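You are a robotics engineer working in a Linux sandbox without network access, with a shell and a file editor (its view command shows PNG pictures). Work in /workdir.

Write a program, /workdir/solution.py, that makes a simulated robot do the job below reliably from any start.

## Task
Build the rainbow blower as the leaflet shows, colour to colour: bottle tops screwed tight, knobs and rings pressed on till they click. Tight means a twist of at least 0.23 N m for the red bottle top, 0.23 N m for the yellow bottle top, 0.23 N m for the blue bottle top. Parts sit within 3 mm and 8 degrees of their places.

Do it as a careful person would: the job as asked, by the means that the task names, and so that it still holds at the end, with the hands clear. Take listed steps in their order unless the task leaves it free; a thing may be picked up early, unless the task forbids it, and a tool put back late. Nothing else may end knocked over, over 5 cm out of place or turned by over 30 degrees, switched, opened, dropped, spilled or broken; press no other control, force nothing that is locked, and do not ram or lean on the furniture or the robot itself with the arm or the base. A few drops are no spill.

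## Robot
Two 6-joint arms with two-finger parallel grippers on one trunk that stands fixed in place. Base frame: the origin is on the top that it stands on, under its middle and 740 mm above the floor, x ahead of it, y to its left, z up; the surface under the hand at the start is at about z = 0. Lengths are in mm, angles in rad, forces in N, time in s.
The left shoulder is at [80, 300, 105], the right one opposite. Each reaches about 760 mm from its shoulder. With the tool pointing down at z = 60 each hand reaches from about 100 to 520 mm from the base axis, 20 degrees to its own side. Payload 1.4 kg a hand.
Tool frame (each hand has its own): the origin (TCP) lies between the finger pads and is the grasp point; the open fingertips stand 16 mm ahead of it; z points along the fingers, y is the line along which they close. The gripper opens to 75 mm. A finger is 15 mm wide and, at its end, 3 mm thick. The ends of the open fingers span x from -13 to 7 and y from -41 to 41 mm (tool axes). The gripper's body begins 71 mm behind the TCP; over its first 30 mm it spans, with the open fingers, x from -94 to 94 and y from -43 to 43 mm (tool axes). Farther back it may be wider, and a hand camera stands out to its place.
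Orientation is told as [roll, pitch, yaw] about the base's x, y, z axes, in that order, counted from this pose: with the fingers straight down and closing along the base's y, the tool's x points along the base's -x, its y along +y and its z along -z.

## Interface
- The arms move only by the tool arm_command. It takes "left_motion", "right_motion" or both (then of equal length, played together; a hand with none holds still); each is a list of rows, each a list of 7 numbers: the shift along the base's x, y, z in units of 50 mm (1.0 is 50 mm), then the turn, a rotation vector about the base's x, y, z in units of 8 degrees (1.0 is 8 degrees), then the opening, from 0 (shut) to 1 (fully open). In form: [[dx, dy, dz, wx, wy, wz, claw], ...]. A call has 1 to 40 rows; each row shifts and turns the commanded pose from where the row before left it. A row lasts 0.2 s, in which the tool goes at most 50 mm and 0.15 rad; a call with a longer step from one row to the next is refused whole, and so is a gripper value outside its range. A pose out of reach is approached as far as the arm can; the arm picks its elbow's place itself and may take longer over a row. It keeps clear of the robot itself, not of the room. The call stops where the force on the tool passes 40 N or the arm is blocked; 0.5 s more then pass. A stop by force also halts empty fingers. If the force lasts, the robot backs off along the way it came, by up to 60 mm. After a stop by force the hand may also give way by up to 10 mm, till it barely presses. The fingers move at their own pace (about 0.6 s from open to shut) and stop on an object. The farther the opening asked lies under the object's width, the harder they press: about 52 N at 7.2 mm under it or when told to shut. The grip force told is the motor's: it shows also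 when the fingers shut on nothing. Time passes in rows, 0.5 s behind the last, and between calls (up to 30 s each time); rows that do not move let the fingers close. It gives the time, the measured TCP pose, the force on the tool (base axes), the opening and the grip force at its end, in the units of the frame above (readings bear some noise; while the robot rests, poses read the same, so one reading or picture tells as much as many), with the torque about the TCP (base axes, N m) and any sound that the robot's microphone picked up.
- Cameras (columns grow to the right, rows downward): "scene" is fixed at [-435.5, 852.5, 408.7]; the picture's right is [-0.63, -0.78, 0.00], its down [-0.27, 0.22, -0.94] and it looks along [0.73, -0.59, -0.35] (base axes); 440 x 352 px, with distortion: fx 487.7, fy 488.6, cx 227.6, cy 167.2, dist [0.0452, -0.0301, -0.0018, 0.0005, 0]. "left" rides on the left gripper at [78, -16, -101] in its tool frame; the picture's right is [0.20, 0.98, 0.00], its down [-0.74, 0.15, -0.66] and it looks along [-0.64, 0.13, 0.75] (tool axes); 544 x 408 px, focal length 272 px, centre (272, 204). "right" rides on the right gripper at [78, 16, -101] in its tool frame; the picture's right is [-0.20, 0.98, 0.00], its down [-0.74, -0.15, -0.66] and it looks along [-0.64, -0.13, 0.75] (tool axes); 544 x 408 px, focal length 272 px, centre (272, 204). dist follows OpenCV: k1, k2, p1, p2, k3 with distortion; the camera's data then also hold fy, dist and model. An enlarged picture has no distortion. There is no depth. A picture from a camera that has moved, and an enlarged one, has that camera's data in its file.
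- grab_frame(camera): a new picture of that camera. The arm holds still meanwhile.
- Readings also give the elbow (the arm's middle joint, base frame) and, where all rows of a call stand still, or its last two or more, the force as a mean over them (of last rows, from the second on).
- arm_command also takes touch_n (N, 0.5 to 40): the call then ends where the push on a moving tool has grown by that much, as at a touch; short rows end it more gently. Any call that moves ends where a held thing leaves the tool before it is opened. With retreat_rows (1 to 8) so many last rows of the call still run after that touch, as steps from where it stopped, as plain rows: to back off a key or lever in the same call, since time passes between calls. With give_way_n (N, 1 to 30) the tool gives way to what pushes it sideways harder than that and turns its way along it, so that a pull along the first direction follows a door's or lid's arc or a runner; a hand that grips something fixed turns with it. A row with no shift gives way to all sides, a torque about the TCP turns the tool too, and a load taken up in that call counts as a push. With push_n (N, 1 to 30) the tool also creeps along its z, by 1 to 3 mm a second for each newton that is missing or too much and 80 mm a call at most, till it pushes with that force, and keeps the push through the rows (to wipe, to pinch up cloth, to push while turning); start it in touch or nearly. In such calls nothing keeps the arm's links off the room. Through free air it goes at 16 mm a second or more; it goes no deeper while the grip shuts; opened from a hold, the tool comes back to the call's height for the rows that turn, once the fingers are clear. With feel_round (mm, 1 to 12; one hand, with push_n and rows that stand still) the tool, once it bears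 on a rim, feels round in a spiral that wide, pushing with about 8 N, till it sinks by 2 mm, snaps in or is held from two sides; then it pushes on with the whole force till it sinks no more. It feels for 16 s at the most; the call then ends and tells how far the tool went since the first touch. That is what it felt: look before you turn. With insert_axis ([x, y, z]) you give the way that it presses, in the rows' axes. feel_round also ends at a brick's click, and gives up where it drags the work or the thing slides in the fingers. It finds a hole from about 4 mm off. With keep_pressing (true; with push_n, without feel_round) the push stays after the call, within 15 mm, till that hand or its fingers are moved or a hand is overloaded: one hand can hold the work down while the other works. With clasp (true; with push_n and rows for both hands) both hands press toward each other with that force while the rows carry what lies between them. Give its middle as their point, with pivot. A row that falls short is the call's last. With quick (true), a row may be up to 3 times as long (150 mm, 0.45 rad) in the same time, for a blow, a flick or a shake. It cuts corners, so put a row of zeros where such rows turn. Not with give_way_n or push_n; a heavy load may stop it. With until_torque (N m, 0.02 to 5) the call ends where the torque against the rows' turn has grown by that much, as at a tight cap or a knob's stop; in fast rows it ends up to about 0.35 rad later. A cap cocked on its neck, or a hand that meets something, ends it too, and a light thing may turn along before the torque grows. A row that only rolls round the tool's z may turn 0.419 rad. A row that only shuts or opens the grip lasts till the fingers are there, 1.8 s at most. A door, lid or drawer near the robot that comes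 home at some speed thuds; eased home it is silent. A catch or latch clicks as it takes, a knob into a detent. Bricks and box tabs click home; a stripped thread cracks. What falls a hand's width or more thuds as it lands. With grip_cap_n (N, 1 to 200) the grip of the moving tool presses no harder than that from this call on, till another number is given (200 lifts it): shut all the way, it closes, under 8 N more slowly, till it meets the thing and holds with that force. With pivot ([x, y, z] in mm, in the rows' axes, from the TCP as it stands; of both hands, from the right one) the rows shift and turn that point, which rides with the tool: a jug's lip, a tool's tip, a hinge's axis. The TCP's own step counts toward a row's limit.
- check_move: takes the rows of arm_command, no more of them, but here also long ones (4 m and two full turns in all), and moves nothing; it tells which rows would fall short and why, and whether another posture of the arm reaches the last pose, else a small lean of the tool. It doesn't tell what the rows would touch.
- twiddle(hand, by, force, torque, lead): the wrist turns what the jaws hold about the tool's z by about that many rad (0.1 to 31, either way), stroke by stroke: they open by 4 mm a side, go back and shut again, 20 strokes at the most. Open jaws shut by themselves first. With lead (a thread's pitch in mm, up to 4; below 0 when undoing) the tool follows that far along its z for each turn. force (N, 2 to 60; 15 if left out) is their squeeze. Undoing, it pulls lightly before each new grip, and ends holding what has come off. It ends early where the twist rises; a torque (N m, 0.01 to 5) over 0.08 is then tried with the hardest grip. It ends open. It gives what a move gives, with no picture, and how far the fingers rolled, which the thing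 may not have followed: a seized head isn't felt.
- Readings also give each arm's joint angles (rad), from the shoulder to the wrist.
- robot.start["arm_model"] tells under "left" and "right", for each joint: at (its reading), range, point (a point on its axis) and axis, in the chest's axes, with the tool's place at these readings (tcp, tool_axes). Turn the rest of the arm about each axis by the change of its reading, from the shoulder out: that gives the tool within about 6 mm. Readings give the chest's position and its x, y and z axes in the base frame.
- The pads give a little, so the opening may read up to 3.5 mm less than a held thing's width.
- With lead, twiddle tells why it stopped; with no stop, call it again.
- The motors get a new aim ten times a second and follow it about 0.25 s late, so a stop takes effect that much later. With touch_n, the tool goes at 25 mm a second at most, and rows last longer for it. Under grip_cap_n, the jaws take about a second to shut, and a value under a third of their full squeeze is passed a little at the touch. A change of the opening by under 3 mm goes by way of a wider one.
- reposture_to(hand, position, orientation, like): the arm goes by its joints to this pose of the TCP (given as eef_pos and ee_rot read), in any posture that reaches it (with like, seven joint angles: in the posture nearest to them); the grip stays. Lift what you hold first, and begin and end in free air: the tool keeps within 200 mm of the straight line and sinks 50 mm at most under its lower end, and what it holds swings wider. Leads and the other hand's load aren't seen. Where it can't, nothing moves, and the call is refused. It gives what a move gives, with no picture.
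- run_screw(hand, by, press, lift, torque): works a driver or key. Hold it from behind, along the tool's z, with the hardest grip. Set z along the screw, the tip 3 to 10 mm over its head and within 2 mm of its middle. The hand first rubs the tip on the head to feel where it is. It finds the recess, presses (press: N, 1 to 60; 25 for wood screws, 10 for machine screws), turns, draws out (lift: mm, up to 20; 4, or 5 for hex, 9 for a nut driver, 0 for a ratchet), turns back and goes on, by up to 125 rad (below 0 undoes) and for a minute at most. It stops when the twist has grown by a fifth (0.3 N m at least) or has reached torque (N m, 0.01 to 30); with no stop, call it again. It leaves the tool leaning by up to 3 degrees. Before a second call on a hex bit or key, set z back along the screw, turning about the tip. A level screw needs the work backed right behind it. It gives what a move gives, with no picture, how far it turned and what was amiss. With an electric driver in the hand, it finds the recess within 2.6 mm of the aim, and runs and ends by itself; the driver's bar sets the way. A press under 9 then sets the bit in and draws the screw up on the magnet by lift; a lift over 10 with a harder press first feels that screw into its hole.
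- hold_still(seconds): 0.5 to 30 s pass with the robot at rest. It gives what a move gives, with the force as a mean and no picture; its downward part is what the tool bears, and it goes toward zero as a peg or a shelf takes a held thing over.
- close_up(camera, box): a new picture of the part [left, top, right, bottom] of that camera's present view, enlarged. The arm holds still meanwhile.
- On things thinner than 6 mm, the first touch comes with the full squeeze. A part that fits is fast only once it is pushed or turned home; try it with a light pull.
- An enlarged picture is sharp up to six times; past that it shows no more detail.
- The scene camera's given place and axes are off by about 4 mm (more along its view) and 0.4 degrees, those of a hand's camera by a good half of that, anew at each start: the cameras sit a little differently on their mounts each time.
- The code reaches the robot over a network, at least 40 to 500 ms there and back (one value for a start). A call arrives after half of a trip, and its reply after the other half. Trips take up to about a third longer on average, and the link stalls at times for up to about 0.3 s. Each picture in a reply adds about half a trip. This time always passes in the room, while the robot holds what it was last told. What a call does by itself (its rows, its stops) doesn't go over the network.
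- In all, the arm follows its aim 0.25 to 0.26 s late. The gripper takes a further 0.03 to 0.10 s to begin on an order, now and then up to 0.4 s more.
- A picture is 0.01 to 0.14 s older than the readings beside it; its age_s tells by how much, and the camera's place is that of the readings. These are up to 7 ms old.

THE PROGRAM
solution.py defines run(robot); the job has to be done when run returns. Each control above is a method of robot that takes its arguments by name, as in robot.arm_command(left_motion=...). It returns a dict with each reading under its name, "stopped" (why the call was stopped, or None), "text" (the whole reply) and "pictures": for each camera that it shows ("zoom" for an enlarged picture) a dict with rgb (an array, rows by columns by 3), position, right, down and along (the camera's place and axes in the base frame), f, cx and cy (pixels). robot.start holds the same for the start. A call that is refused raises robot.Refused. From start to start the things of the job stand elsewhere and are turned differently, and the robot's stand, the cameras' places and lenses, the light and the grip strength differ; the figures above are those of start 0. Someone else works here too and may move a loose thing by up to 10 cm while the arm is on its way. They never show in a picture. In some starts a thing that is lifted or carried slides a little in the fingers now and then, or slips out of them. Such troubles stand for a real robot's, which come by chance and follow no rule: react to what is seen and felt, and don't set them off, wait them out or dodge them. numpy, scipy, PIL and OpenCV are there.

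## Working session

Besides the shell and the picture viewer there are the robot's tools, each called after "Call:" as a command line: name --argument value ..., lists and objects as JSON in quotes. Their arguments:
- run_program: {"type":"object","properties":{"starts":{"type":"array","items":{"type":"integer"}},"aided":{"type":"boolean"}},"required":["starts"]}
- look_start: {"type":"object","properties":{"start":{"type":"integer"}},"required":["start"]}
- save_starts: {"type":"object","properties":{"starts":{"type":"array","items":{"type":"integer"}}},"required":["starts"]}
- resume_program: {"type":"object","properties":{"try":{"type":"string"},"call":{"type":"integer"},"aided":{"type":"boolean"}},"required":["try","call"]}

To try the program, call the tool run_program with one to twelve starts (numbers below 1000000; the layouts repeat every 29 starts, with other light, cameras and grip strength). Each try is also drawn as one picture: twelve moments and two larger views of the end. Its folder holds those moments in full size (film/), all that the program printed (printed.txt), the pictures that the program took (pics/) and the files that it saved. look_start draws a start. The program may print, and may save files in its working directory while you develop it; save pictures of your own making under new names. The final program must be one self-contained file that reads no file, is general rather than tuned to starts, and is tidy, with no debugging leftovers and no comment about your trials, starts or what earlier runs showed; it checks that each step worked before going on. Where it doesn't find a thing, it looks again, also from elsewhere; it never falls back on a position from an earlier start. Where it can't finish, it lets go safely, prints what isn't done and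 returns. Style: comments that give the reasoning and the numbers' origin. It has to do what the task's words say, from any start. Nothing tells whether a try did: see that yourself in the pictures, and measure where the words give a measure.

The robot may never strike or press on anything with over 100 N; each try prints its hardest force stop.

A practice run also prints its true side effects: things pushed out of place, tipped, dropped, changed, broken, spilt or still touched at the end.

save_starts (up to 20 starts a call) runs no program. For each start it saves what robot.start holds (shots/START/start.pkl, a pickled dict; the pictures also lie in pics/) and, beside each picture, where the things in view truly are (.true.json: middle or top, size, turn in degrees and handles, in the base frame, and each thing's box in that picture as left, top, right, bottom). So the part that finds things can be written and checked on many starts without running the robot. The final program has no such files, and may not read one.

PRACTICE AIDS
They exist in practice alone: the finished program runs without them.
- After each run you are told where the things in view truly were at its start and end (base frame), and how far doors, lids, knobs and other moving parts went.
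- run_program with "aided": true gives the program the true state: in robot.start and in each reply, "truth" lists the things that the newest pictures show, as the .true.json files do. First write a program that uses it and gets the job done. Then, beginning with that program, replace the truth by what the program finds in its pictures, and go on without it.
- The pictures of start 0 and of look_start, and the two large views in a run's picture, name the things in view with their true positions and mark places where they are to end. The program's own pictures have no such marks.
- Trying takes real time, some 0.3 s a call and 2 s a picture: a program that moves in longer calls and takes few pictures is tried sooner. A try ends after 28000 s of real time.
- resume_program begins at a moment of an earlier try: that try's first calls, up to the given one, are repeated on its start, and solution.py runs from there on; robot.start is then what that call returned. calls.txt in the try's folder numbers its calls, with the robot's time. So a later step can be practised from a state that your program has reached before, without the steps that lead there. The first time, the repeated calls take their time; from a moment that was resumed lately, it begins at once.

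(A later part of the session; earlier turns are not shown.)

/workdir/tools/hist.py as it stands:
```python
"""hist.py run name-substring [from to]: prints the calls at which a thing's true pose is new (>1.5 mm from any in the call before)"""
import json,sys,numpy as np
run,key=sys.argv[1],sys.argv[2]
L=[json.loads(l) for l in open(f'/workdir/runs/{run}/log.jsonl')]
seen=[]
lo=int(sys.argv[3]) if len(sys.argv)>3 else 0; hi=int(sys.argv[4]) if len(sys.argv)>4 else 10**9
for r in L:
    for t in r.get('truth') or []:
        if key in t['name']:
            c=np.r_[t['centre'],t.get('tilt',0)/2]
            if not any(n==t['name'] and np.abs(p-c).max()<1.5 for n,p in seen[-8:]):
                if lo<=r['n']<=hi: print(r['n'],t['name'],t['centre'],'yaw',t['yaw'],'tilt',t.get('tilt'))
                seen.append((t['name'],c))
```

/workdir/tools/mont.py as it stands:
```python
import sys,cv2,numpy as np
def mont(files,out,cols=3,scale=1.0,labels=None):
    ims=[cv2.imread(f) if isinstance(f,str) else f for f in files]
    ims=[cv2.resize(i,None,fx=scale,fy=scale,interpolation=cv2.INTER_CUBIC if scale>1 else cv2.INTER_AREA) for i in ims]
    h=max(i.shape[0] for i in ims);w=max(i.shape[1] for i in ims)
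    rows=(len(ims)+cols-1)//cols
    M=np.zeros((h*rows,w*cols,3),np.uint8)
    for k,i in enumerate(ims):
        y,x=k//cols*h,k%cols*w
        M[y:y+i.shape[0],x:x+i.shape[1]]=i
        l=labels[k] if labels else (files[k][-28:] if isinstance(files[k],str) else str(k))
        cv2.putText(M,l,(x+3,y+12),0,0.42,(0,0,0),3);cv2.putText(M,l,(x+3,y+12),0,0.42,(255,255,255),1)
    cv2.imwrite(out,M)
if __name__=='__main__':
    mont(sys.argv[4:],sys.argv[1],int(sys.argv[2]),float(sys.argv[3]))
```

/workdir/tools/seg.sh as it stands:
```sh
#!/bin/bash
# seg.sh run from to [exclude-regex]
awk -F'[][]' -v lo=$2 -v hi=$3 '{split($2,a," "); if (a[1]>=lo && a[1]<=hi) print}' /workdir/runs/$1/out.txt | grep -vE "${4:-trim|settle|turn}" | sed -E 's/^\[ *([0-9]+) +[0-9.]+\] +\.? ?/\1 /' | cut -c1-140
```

```bash
cd /workdir; python3 tools/hist.py 027_start9 "blue tap" 60 215 | head -20; tools/seg.sh 027_start11 198 212 "face|sight|box" ; tools/seg.sh 027_start6 186 203 "face|sight|box"; python3 tools/hist.py 027_start11 "red tap" 190 215; python3 tools/hist.py 027_start6 "red tap" 180 215; python3 tools/mont.py view/a.png 4 0.7 runs/027_start9/p0105.png runs/027_start9/p0108.png runs/027_start9/p0114.png runs/027_start9/p0128.png runs/027_start11/p0198.png runs/027_start11/p0202.png runs/027_start6/p0186.png runs/027_start6/p0192.png
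```

```text
65 blue tap knob [204.0, -276.0, 37.0] yaw -40.0 tilt 0
66 blue tap knob [229.0, -242.0, 58.0] yaw -50.0 tilt 0
67 blue tap knob [186.0, -265.0, 10.0] yaw -74.0 tilt 180
86 blue tap knob [186.0, -265.0, 35.0] yaw -74.0 tilt 180
87 blue tap knob [182.0, -90.0, 42.0] yaw -126.0 tilt 126
90 blue tap knob [180.0, -96.0, 21.0] yaw -126.0 tilt 126
91 blue tap knob [180.0, -96.0, 16.0] yaw -126.0 tilt 126
92 blue tap knob [180.0, -94.0, 15.0] yaw -126.0 tilt 126
94 blue tap knob [182.0, -94.0, 15.0] yaw -125.0 tilt 125
95 blue tap knob [202.0, -96.0, 10.0] yaw -149.0 tilt 180
111 blue tap knob [202.0, -97.0, 34.0] yaw -149.0 tilt 179
112 blue tap knob [285.0, -145.0, 77.0] yaw -160.0 tilt 179
115 blue tap knob [281.0, -146.0, 60.0] yaw -160.0 tilt 178
119 blue tap knob [283.0, -145.0, 57.0] yaw -160.0 tilt 177
123 blue tap knob [284.0, -143.0, 56.0] yaw -160.0 tilt 175
125 blue tap knob [284.0, -143.0, 69.0] yaw -160.0 tilt 175
126 blue tap knob [283.0, -145.0, 71.0] yaw -159.0 tilt 178
138 blue tap knob [281.0, -145.0, 69.0] yaw -160.0 tilt 175
139 blue tap knob [281.0, -145.0, 72.0] yaw -159.0 tilt 177
142 blue tap knob [283.0, -144.0, 60.0] yaw -159.0 tilt 177
198 off [-1.95, 1.07, 38.28] 2.09
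199 settle [1.25, 1.51, 0.53]
199 trim [1.25, 1.51]
200 trim [-0.36, 0.66]
202 off [0.48, -0.86, 17.18] 0.71
203 settle [0.58, -1.03, -2.57]
204 settle [-0.15, 0.67, -0.54]
204 trim [-0.15, 0.67]
204 lower [0.66, 0.19, 16.9] [-2.8, -5.8, -2.6] False
205 lower [-0.74, 1.57, 16.69] [1.4, 2.4, 2.6] False
206 lower [-0.99, 1.43, 16.95] [2.8, 5.1, 4.5] False
207 lower [-1.21, 1.39, 16.7] [2.1, 4.0, 4.7] False
208 lower [-1.34, 1.46, 16.85] [1.6, 4.7, 6.1] False
209 relax  [0.4, 0.7, 11.3] 
210 felt [-4.57, 2.72, 16.87] [0.0, 1.3, 1.1] False
211 TROUBLE red knob: the right arm can not bring the red knob there
186 off [1.76, 1.41, 36.64] 1.05
187 settle [-1.21, 1.03, 2.6]
189 settle [-0.27, 0.16, -3.99]
190 settle [0.44, 0.15, 1.16]
190 trim [0.44, 0.15]
192 off [0.65, 0.94, 18.49] 0.2
193 settle [0.91, 0.11, 0.5]
193 trim [0.91, 0.11]
194 trim [-0.2, -1.33]
195 trim [-0.14, -0.92]
196 lower [-0.91, 0.17, 17.59] [0.2, 0.5, 0.4] False
197 relax short [0.7, 0.3, 0.9] 
198 lower [-0.27, 0.02, 16.1] [-4.2, -7.0, -2.7] False
199 relax  [1.3, 2.2, 10.9] 
200 felt [-8.44, 4.99, 16.07] [-3.5, -6.5, -1.1] False
202 TROUBLE red knob: the right arm can not bring the red knob there
195 red tap knob [347.0, -321.0, 33.0] yaw -110.0 tilt 0
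196 red tap knob [298.0, 176.0, 79.0] yaw -38.0 tilt 1
199 red tap knob [296.0, 173.0, 60.0] yaw -38.0 tilt 2
200 red tap knob [296.0, 175.0, 58.0] yaw -38.0 tilt 2
203 red tap knob [298.0, 176.0, 60.0] yaw -38.0 tilt 2
204 red tap knob [298.0, 174.0, 58.0] yaw -38.0 tilt 3
205 red tap knob [299.0, 175.0, 56.0] yaw -38.0 tilt 3
209 red tap knob [300.0, 177.0, 56.0] yaw -39.0 tilt 5
211 red tap knob [300.0, 177.0, 72.0] yaw -39.0 tilt 5
215 red tap knob [300.0, 178.0, 106.0] yaw -39.0 tilt 6
183 red tap knob [406.0, -200.0, 34.0] yaw 1.0 tilt 0
184 red tap knob [288.0, 204.0, 78.0] yaw 70.0 tilt 1
187 red tap knob [288.0, 205.0, 58.0] yaw 70.0 tilt 2
188 red tap knob [288.0, 205.0, 70.0] yaw 70.0 tilt 2
189 red tap knob [288.0, 205.0, 65.0] yaw 70.0 tilt 2
193 red tap knob [286.0, 206.0, 58.0] yaw 70.0 tilt 2
199 red tap knob [289.0, 213.0, 57.0] yaw 72.0 tilt 10
202 red tap knob [288.0, 211.0, 67.0] yaw 72.0 tilt 9
206 red tap knob [287.0, 209.0, 91.0] yaw 72.0 tilt 9
207 red tap knob [185.0, 53.0, 30.0] yaw 90.0 tilt 4
210 red tap knob [178.0, 49.0, 16.0] yaw 91.0 tilt 3
211 red tap knob [176.0, 49.0, 12.0] yaw 91.0 tilt 3
213 red tap knob [177.0, 52.0, 10.0] yaw 91.0 tilt 2
214 red tap knob [177.0, 55.0, 10.0] yaw 91.0 tilt 2
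```

View /workdir/view/a.png

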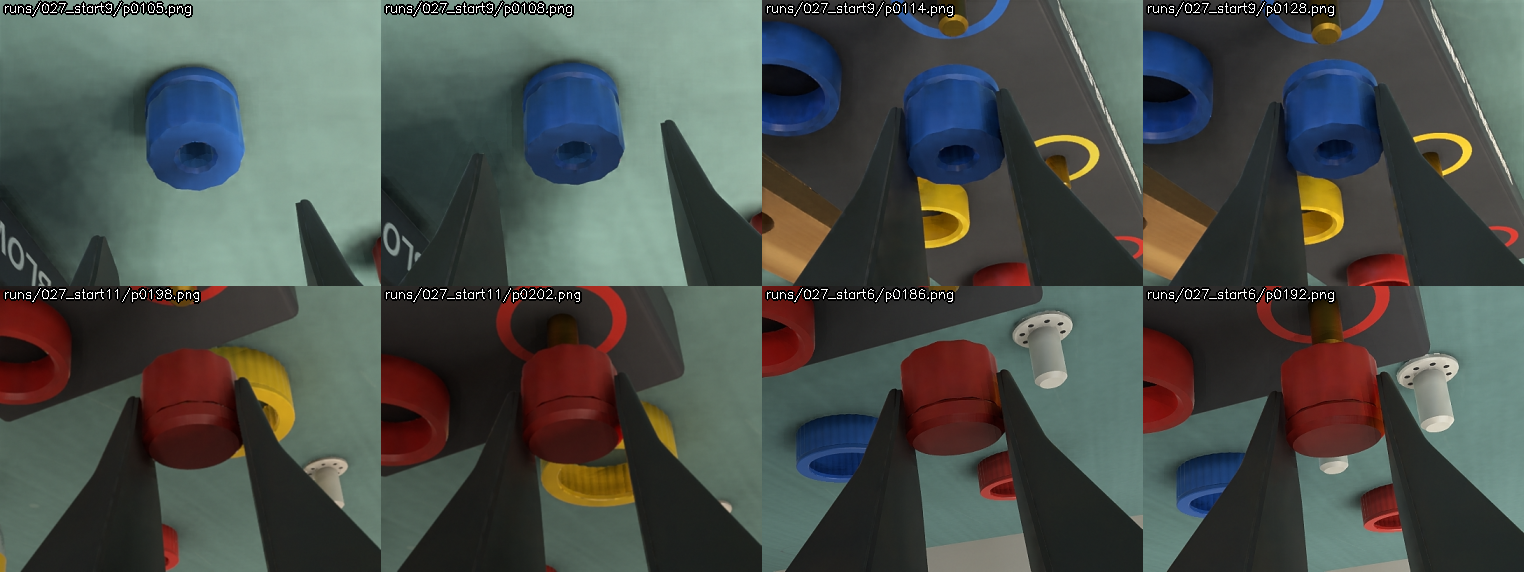

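```bash
cd /workdir && wc -l src/*.py && cat src/00_head.py src/10_kin.py src/20_arm.py
```

```text
   114 src/00_head.py
    54 src/10_kin.py
   228 src/20_arm.py
   152 src/30_things.py
   462 src/40_vision.py
   405 src/50_world.py
   206 src/60_plan.py
   647 src/70_build.py
  2268 total
"""Builds the rainbow blower: knobs, check valves, bottle tops, terry pads, clamp rings.

The joint readings put a hand several millimetres and degrees beside its true place, while the
parts fit within about one millimetre. So the program
  1. looks over the table with both hand cameras, fits a shape model to every part it sees, and
     works out each arm's reading errors from how these sightings agree (World);
  2. fetches the parts in the leaflet's order along paths checked against that map (Planner);
  3. measures the held part and its seat in one and the same picture, where the arm's errors
     cancel, joins them by feel, and looks again to confirm the result (Builder).

Lengths are in mm and angles in rad. A pose is a 4 x 4 matrix. The "hand frame" is the tool frame
turned over: origin at the TCP, z up the fingers, y along their closing line, x away from the
camera. A hand that points straight down and looks ahead therefore has the base's axes.
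"""
from collections import Counter, namedtuple
from contextlib import suppress
from itertools import product

import cv2
import numpy as np
from scipy.sparse.csgraph import dijkstra
from scipy.spatial.transform import Rotation

X, Y, Z = 0, 1, 2
DEG = np.pi / 180
TURNS = np.arange(0, 360, 7.5) * DEG       # once round, in the steps that the searches take
CIRCLE = np.c_[np.cos(TURNS), np.sin(TURNS), 0 * TURNS]


class Trouble(Exception):
    """A step didn't work; the text says what was seen or felt."""


SETBACKS = (Trouble, ValueError)           # numpy raises the latter if a fit has no solution


# ---------------------------------------------------------------------------------------------
# Poses
# ---------------------------------------------------------------------------------------------

def norm(v):
    return np.linalg.norm(v, axis=-1)


def unit(v):
    v = np.asarray(v, float)
    return v / np.maximum(norm(v), 1e-12)[..., None]


def shift(x=0., y=0., z=0.):
    """The pose (or stack of poses) that only shifts."""
    x, y, z = np.broadcast_arrays(x, y, z)
    pose = np.tile(np.eye(4), x.shape + (1, 1))
    pose[..., X, 3], pose[..., Y, 3], pose[..., Z, 3] = x, y, z
    return pose


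def about(axis, angle):
    """The pose (or stack of poses) that only turns about X, Y or Z."""
    angle = np.asarray(angle, float)
    i, j = (axis + 1) % 3, (axis + 2) % 3
    pose = np.tile(np.eye(4), angle.shape + (1, 1))
    pose[..., i, i] = pose[..., j, j] = np.cos(angle)
    pose[..., j, i] = np.sin(angle)
    pose[..., i, j] = -np.sin(angle)
    return pose


def make_pose(axes, place):
    pose = np.eye(4)
    pose[:3, :3], pose[:3, 3] = Rotation.from_matrix(axes).as_matrix(), place
    return pose


def inverse(pose):
    return np.linalg.inv(pose)


def apply(pose, points):
    return points @ np.swapaxes(pose[..., :3, :3], -1, -2) + (
        pose[:3, 3] if pose.ndim == 2 else pose[..., None, :3, 3])


def gap(start, end):
    """Shift and rotation vector, in the outer axes, that take one pose to another."""
    turn = Rotation.from_matrix(end[..., :3, :3] @ np.swapaxes(start[..., :3, :3], -1, -2))
    return np.concatenate([end[..., :3, 3] - start[..., :3, 3], turn.as_rotvec()], -1)


def nudge(pose, step):
    """The opposite of gap: the pose after such a shift and turn."""
    turned = Rotation.from_rotvec(step[3:]).as_matrix() @ pose[:3, :3]
    return make_pose(turned, pose[:3, 3] + step[:3])


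def with_axis(pose, axis):
    """The pose after the least turn that lays its z along the axis."""
    normal = np.cross(pose[:3, Z], axis)
    angle = np.arctan2(norm(normal), pose[:3, Z] @ axis)
    return nudge(pose, np.r_[0, 0, 0, unit(normal) * angle])


def tilt(pose):
    return np.arccos(np.clip(pose[Z, Z], -1, 1))


def heading(pose):
    return np.arctan2(pose[..., Y, X], pose[..., X, X])


def wrap(angle):
    return (angle + np.pi) % (2 * np.pi) - np.pi


# ---------------------------------------------------------------------------------------------
# The arm's geometry (link lengths and joint ranges as in robot.start["arm_model"])
# ---------------------------------------------------------------------------------------------

FOOT = {'left': np.array([60., 300., 0.]), 'right': np.array([60., -300., 0.])}
SHOULDER_OUT, SHOULDER_UP, UPPER_ARM, FOREARM, WRIST_DROP = 20., 105., 264., 252.2, 74.
FOREARM_KINK = 0.2402                     # between the elbow's reading and the forearm's line
WRIST = np.array([44., 0., 166.3])        # where the last two axes meet, in the hand frame
JOINT_LOW = np.array([-2.5, -1.536, 0.035, -1.536, -1.536, -2.059])
JOINT_HIGH = np.array([2.5, 2.059, 3.054, 1.536, 1.536, 2.059])
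TOOL_TO_HAND = np.diag([-1., 1., -1., 1.])
FULL_OPENING = 75.


def links(side, q):
    """Poses of upper arm, forearm, both wrist links and hand for joint angles q[..., 6]."""
    upper = (shift(*FOOT[side]) @ about(Z, q[..., 0]) @ shift(SHOULDER_OUT, 0, SHOULDER_UP)
             @ about(Y, q[..., 1]))
    fore = upper @ shift(z=UPPER_ARM) @ about(Y, q[..., 2] - FOREARM_KINK)
    pitch = fore @ shift(z=FOREARM) @ about(Y, q[..., 3] + FOREARM_KINK - np.pi)
    yaw = pitch @ shift(z=-WRIST_DROP) @ about(X, q[..., 4])
    return upper, fore, pitch, yaw, yaw @ about(Z, q[..., 5]) @ shift(*-WRIST)


def hand_pose(side, q):
    return links(side, q)[-1]


def joints_for(side, pose):
    """Joint angles (elbow up) for hand poses; not a number where the wrist is out of reach."""
    wrist = pose[..., :3, :3] @ WRIST + pose[..., :3, 3] - FOOT[side]
    swing = np.arctan2(wrist[..., Y], wrist[..., X])
    rest = about(Z, -swing) @ pose
    pitch = np.arctan2(rest[..., X, Z], rest[..., Z, Z])
    yaw = -np.arcsin(np.clip(rest[..., Y, Z], -1, 1))
    roll = np.arctan2(rest[..., Y, X], rest[..., Y, Y])
    out = norm(wrist[..., :2]) + WRIST_DROP * np.sin(pitch) - SHOULDER_OUT
    up = wrist[..., Z] + WRIST_DROP * np.cos(pitch) - SHOULDER_UP
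    cosine = (out ** 2 + up ** 2 - UPPER_ARM ** 2 - FOREARM ** 2) / (2 * UPPER_ARM * FOREARM)
    bend = np.arccos(np.where(abs(cosine) < 1, cosine, np.nan))
    shoulder = np.arctan2(out, up) - np.arctan2(FOREARM * np.sin(bend),
                                                UPPER_ARM + FOREARM * np.cos(bend))
    elbow = bend + FOREARM_KINK
    return np.stack([swing, shoulder, elbow, pitch + np.pi - shoulder - elbow, yaw, roll], -1)


def joint_room(q):
    """How far the tightest joint is from its limit; negative for a pose out of reach.

    A nearly straight elbow counts as a limit too, as small shifts need large turns there."""
    room = np.minimum(q - JOINT_LOW, JOINT_HIGH - q).min(-1)
    return np.nan_to_num(np.minimum(room, q[..., 2] - FOREARM_KINK - 0.3), nan=-1.)


# ---------------------------------------------------------------------------------------------
# Moving an arm
# ---------------------------------------------------------------------------------------------

# What is unknown about an arm, and its likely size: six joint offsets (most in the wrist), the sag
# of shoulder and elbow, the shift and tilt of the arm's frame, the shift and turn of the camera.
ERROR_SIZE = np.r_[np.array([0.5, 0.8, 0.8, 4, 2, 2, 0.5, 0.3]) * DEG, 1.5, 1.5, 2.5, 0.3 * DEG, 1 * DEG,
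                   0.6, 0.6, 0.6, [0.25 * DEG] * 3]
HOME = np.array([0., 0.45, 1.3, 1.39, 0., 0.])    # joints near which the TCP's place reads true
# Friction keeps a joint about this far behind its command, on the side that it came from.
FRICTION_LAG = np.array([2.5, 6., 5., 3., 3., 3.]) / 1000
FLEX = 0.25                               # mm per N by which a hand that presses down reads too low
ROW_SHIFT, ROW_TURN, MOST_ROWS = 50., 8 * DEG, 40       # units and limit of arm_command


def camera_pose(picture):
    return make_pose(np.array([picture[k] for k in ('right', 'down', 'along')]).T,
                     picture['position'])


class Arm:
    """One arm. Poses are true ones; joint angles are as the motors read them."""

    def __init__(self, robot, side):
        self.robot, self.side = robot, side
        model = robot.start['arm_model'][side]
        hand = make_pose(np.array(model['tool_axes']).T, model['tcp']) @ TOOL_TO_HAND
        camera = camera_pose(robot.start['pictures'][side])
        self.mount = self.told_mount = inverse(shift(z=SHOULDER_UP) @ hand) @ camera
        self.set_error(np.zeros(len(ERROR_SIZE)))
        self.held = None                   # the Thing in the fingers ...
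        self.grasp = None                  # ... and its pose in the hand frame
        self.claw = 1.                     # the opening asked for, as arm_command takes it
        self.clicked = False               # the catch of the part in hand has taken, and still holds
        self.popped = False                # some other catch has let go
        self.short = False                 # whether the robot kept its last move from its end
        self.take_readings(robot.start)
        self.forget_command()

    def listen(self, reply):
        """A catch snaps as it takes, and pops when it is pulled with 6 N or so."""
        heard = str(reply.get('heard'))
        self.clicked |= 'snap' in heard
        if 'pop' in heard:
            self.popped |= not self.clicked
            self.clicked = False
        return reply

    def take_readings(self, reply):
        self.reply = self.listen(reply)
        axes = Rotation.from_euler('xyz', reply[self.side + '_ee_rot']).as_matrix()
        self.read = joints_for(self.side, make_pose(axes, reply[self.side + '_eef_pos']))
        self.opening = reply[self.side + '_opening']
        self.force, self.torque = (np.array(reply[f'{self.side}_{name}']) for name in ('force', 'torque'))

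    def forget_command(self):
        """After a stop the robot goes on from where the hand is."""
        self.command = self.read.copy()
        self.ways = np.zeros(6)            # the sense in which each joint was last driven

    @staticmethod
    def true_joints(read, error):
        fore = np.sin(read[..., 1] + read[..., 2] - FOREARM_KINK)
        sag = np.stack([error[..., 6] * (np.sin(read[..., 1]) + fore - 1.4),
                        error[..., 7] * (fore - 1)], -1)
        return read + error[..., :6] + sag @ np.eye(6)[1:3]

    def true_frame(self, error):
        """The pose that takes the arm's own frame to the base frame."""
        read = hand_pose(self.side, HOME)[:3, 3] + error[..., 8:11]
        true = hand_pose(self.side, self.true_joints(HOME, error))[..., :3, 3]
        return shift(*read.T) @ about(X, error[..., 11]) @ about(Y, error[..., 12]) @ shift(*-true.T)

    def true_mount(self, error):
        return (shift(*error[..., 13:16].T) @ about(X, error[..., 16]) @ about(Y, error[..., 17])
                @ about(Z, error[..., 18]) @ self.mount)

    def set_error(self, error):
        self.error, self.frame = error, self.true_frame(error)

    def links_at(self, read):
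        return [self.frame @ link for link in links(self.side, self.true_joints(read, self.error))]

    def pose_at(self, read):
        return self.links_at(read)[-1]

    def joints_at(self, pose):
        """What the joints read when the hand truly has that pose."""
        true = joints_for(self.side, inverse(self.frame) @ pose)
        near = true - self.error[:6]
        return near + true - self.true_joints(near, self.error)

    @property
    def pose(self):
        return self.pose_at(self.read)

    def held_over(self, seat):
        """The place of the held part's foot in a seat's frame."""
        return (inverse(seat) @ shift(z=FLEX * self.force[Z]) @ self.pose @ self.grasp)[:3, 3]

    def camera(self, read, error):
        return (self.true_frame(error) @ hand_pose(self.side, self.true_joints(read, error))
                @ self.true_mount(error))

    def play(self, commands, rest=0, **options):
        """Sends joint commands as rows, split where too long for one, then rest rows that stand still.

        True if a growing torque has ended the move; any unlooked-for stop is a Trouble."""
        ends = [self.command, *commands]
        commands = [self.command] + [row for a, b in zip(ends, ends[1:]) for row in self.rows_between(a, b)]
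        commands = np.array(commands + commands[-1:] * max(rest, 2 - len(commands)))
        for first in range(0, len(commands) - 1, MOST_ROWS):
            part = commands[first:first + MOST_ROWS + 1]
            poses = hand_pose(self.side, part)
            steps = gap(poses[:-1], poses[1:]) / np.repeat([ROW_SHIFT, ROW_TURN], 3)
            rows = [step + [self.claw] for step in steps.tolist()]
            try:
                self.take_readings(self.robot.arm_command(**{self.side + '_motion': rows}, **options))
            except self.robot.Refused as refusal:
                raise Trouble(f'a move was refused: {refusal}') from refusal
            stop, feeling = self.reply['stopped'] or '', 'feel_round' in options
            self.short = any('out of reach' in name for name in self.reply)
            if stop:
                self.forget_command()
                if 'torque grew' in stop:
                    return True
                if not feeling or 'left the tool' in stop:
                    raise Trouble(f'the {self.side} arm {stop}')
            if feeling or self.short:      # the robot has moved its command, and doesn't tell where to
                note('relax', 'short' * self.short, self.force, stop[25:70])
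                self.relax()
                break
            self.command = part[-1].copy()
            for command in part:
                driven = abs(self.command - command) > FRICTION_LAG
                self.ways[driven] = np.sign(self.command - command)[driven]
        return False

    def relax(self):
        """Commands the very pose that the hand has, which takes every load off it."""
        position, orientation, joints = (self.reply[f'{self.side}_{name}']
                                         for name in ('eef_pos', 'ee_rot', 'joint angles'))
        self.forget_command()
        with suppress(self.robot.Refused):
            self.take_readings(self.robot.reposture_to(hand=self.side, position=position,
                                                       orientation=orientation, like=joints))

    def unload(self):
        """Under load the soft arm is up to 30 mm from its command, and springs there once it is free."""
        if norm(self.force) > 3.5:
            self.relax()
        if self.force[Z] > 6:
            self.press(2 - self.force[Z])

    def rows_between(self, start, end):
        """Joint commands along a straight line in joint space, a safe tenth under a row's limits."""
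        fine = hand_pose(self.side, np.linspace(start, end, 9))
        steps = gap(fine[:-1], fine[1:])
        count = 8 * max(norm(steps[:, :3]).max() / 45, norm(steps[:, 3:]).max() / 0.135)
        return list(np.linspace(start, end, int(count) + 2)[1:])

    def travel(self, corners):
        """A free move through corners in joint space; it ends a few millimetres off."""
        self.play(np.repeat(corners, 2, axis=0))       # a row's pause keeps each corner from being cut
        if abs(corners[-1] - self.read).max() > 0.15:  # far beyond friction
            self.relax()
            raise Trouble(f'the {self.side} arm is held up on its way')

    def follow(self, path, rest=1, **options):
        """Takes the joints through those readings; one that turns back gets its lag on top."""
        if not np.isfinite(path).all():
            raise Trouble(f'the {self.side} arm would have to go beyond its reach')
        commands, ways, mark = [], self.ways.copy(), self.read.copy()
        for joints in path:
            driven = abs(joints - mark) > FRICTION_LAG / 2
            ways[driven], mark[driven] = np.sign(joints - mark)[driven], joints[driven]
            commands.append(self.command + joints - self.read + (ways - self.ways) * FRICTION_LAG)
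        return self.play(np.clip(commands, JOINT_LOW, JOINT_HIGH), rest, **options)

    def glide(self, pose, speed=60., rest=1):
        """A straight move of the hand."""
        start, step = self.pose, gap(self.pose, pose)
        count = int(max(norm(step[:3]) / (0.2 * speed), norm(step[3:]) / 0.1)) + 1
        path = self.joints_at(np.array([nudge(start, step * k / count) for k in range(1, count + 1)]))
        self.follow(path, rest)

    def trim(self, point, aim, within):
        """Brings a point of the hand straight above or below the aim.

        Only the wrist is used: the large joints stick and slip by about 2 mm of the hand's way,
        the wrist's by a third of that, and the half degree of tilt doesn't matter."""
        trials = np.vstack([np.zeros(6), np.eye(6)[3:5] / 100])
        for _ in range(3):
            here, *there = apply(self.pose_at(self.read + trials), point[None])[:, 0, :2]
            note('trim', aim[:2] - here)
            if norm(aim[:2] - here) < within:
                break
            self.follow([self.read + np.linalg.solve((there - here).T, aim[:2] - here) @ trials[1:]])

    def settle(self, pose, point, within, height_within):
        """Comes down to a pose, where the joints lag alike each time, and trims it for a point."""
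        aim, high = apply(pose, point), 0.
        for tries_left in range(5, -1, -1):
            self.glide(shift(z=high) @ pose)
            miss = aim - apply(self.pose, point)
            note('settle', miss)
            if not tries_left or self.short or (abs(miss[Z]) < height_within and norm(miss[:2]) < 4):
                break
            high = max(0., high + 0.6 * miss[Z])        # it tends to overshoot alike the next time
            if miss[Z] > 0:
                self.glide(shift(z=7 + high) @ pose)
        self.trim(point, aim, within)
        miss = aim - apply(self.pose, point)
        if norm(miss[:2]) > 3 + within or abs(miss[Z]) > 2.1 * height_within:
            raise Trouble(f'the {self.side} hand is held up short of its aim')

    def press(self, depth):
        """Lowers the command alone; against something firm each mm adds about 0.9 N."""
        aim = self.joints_at(shift(z=-depth) @ self.pose_at(self.command))
        if not np.isfinite(aim).all():
            raise Trouble(f'the {self.side} arm would have to go beyond its reach')
        self.play(np.linspace(self.command, aim, int(abs(depth) / 5) + 2)[1:], rest=3)

    def set_fingers(self, width, **options):
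        self.claw = float(np.clip(width / FULL_OPENING, 0, 1))
        self.play([], rest=2, **options)
```

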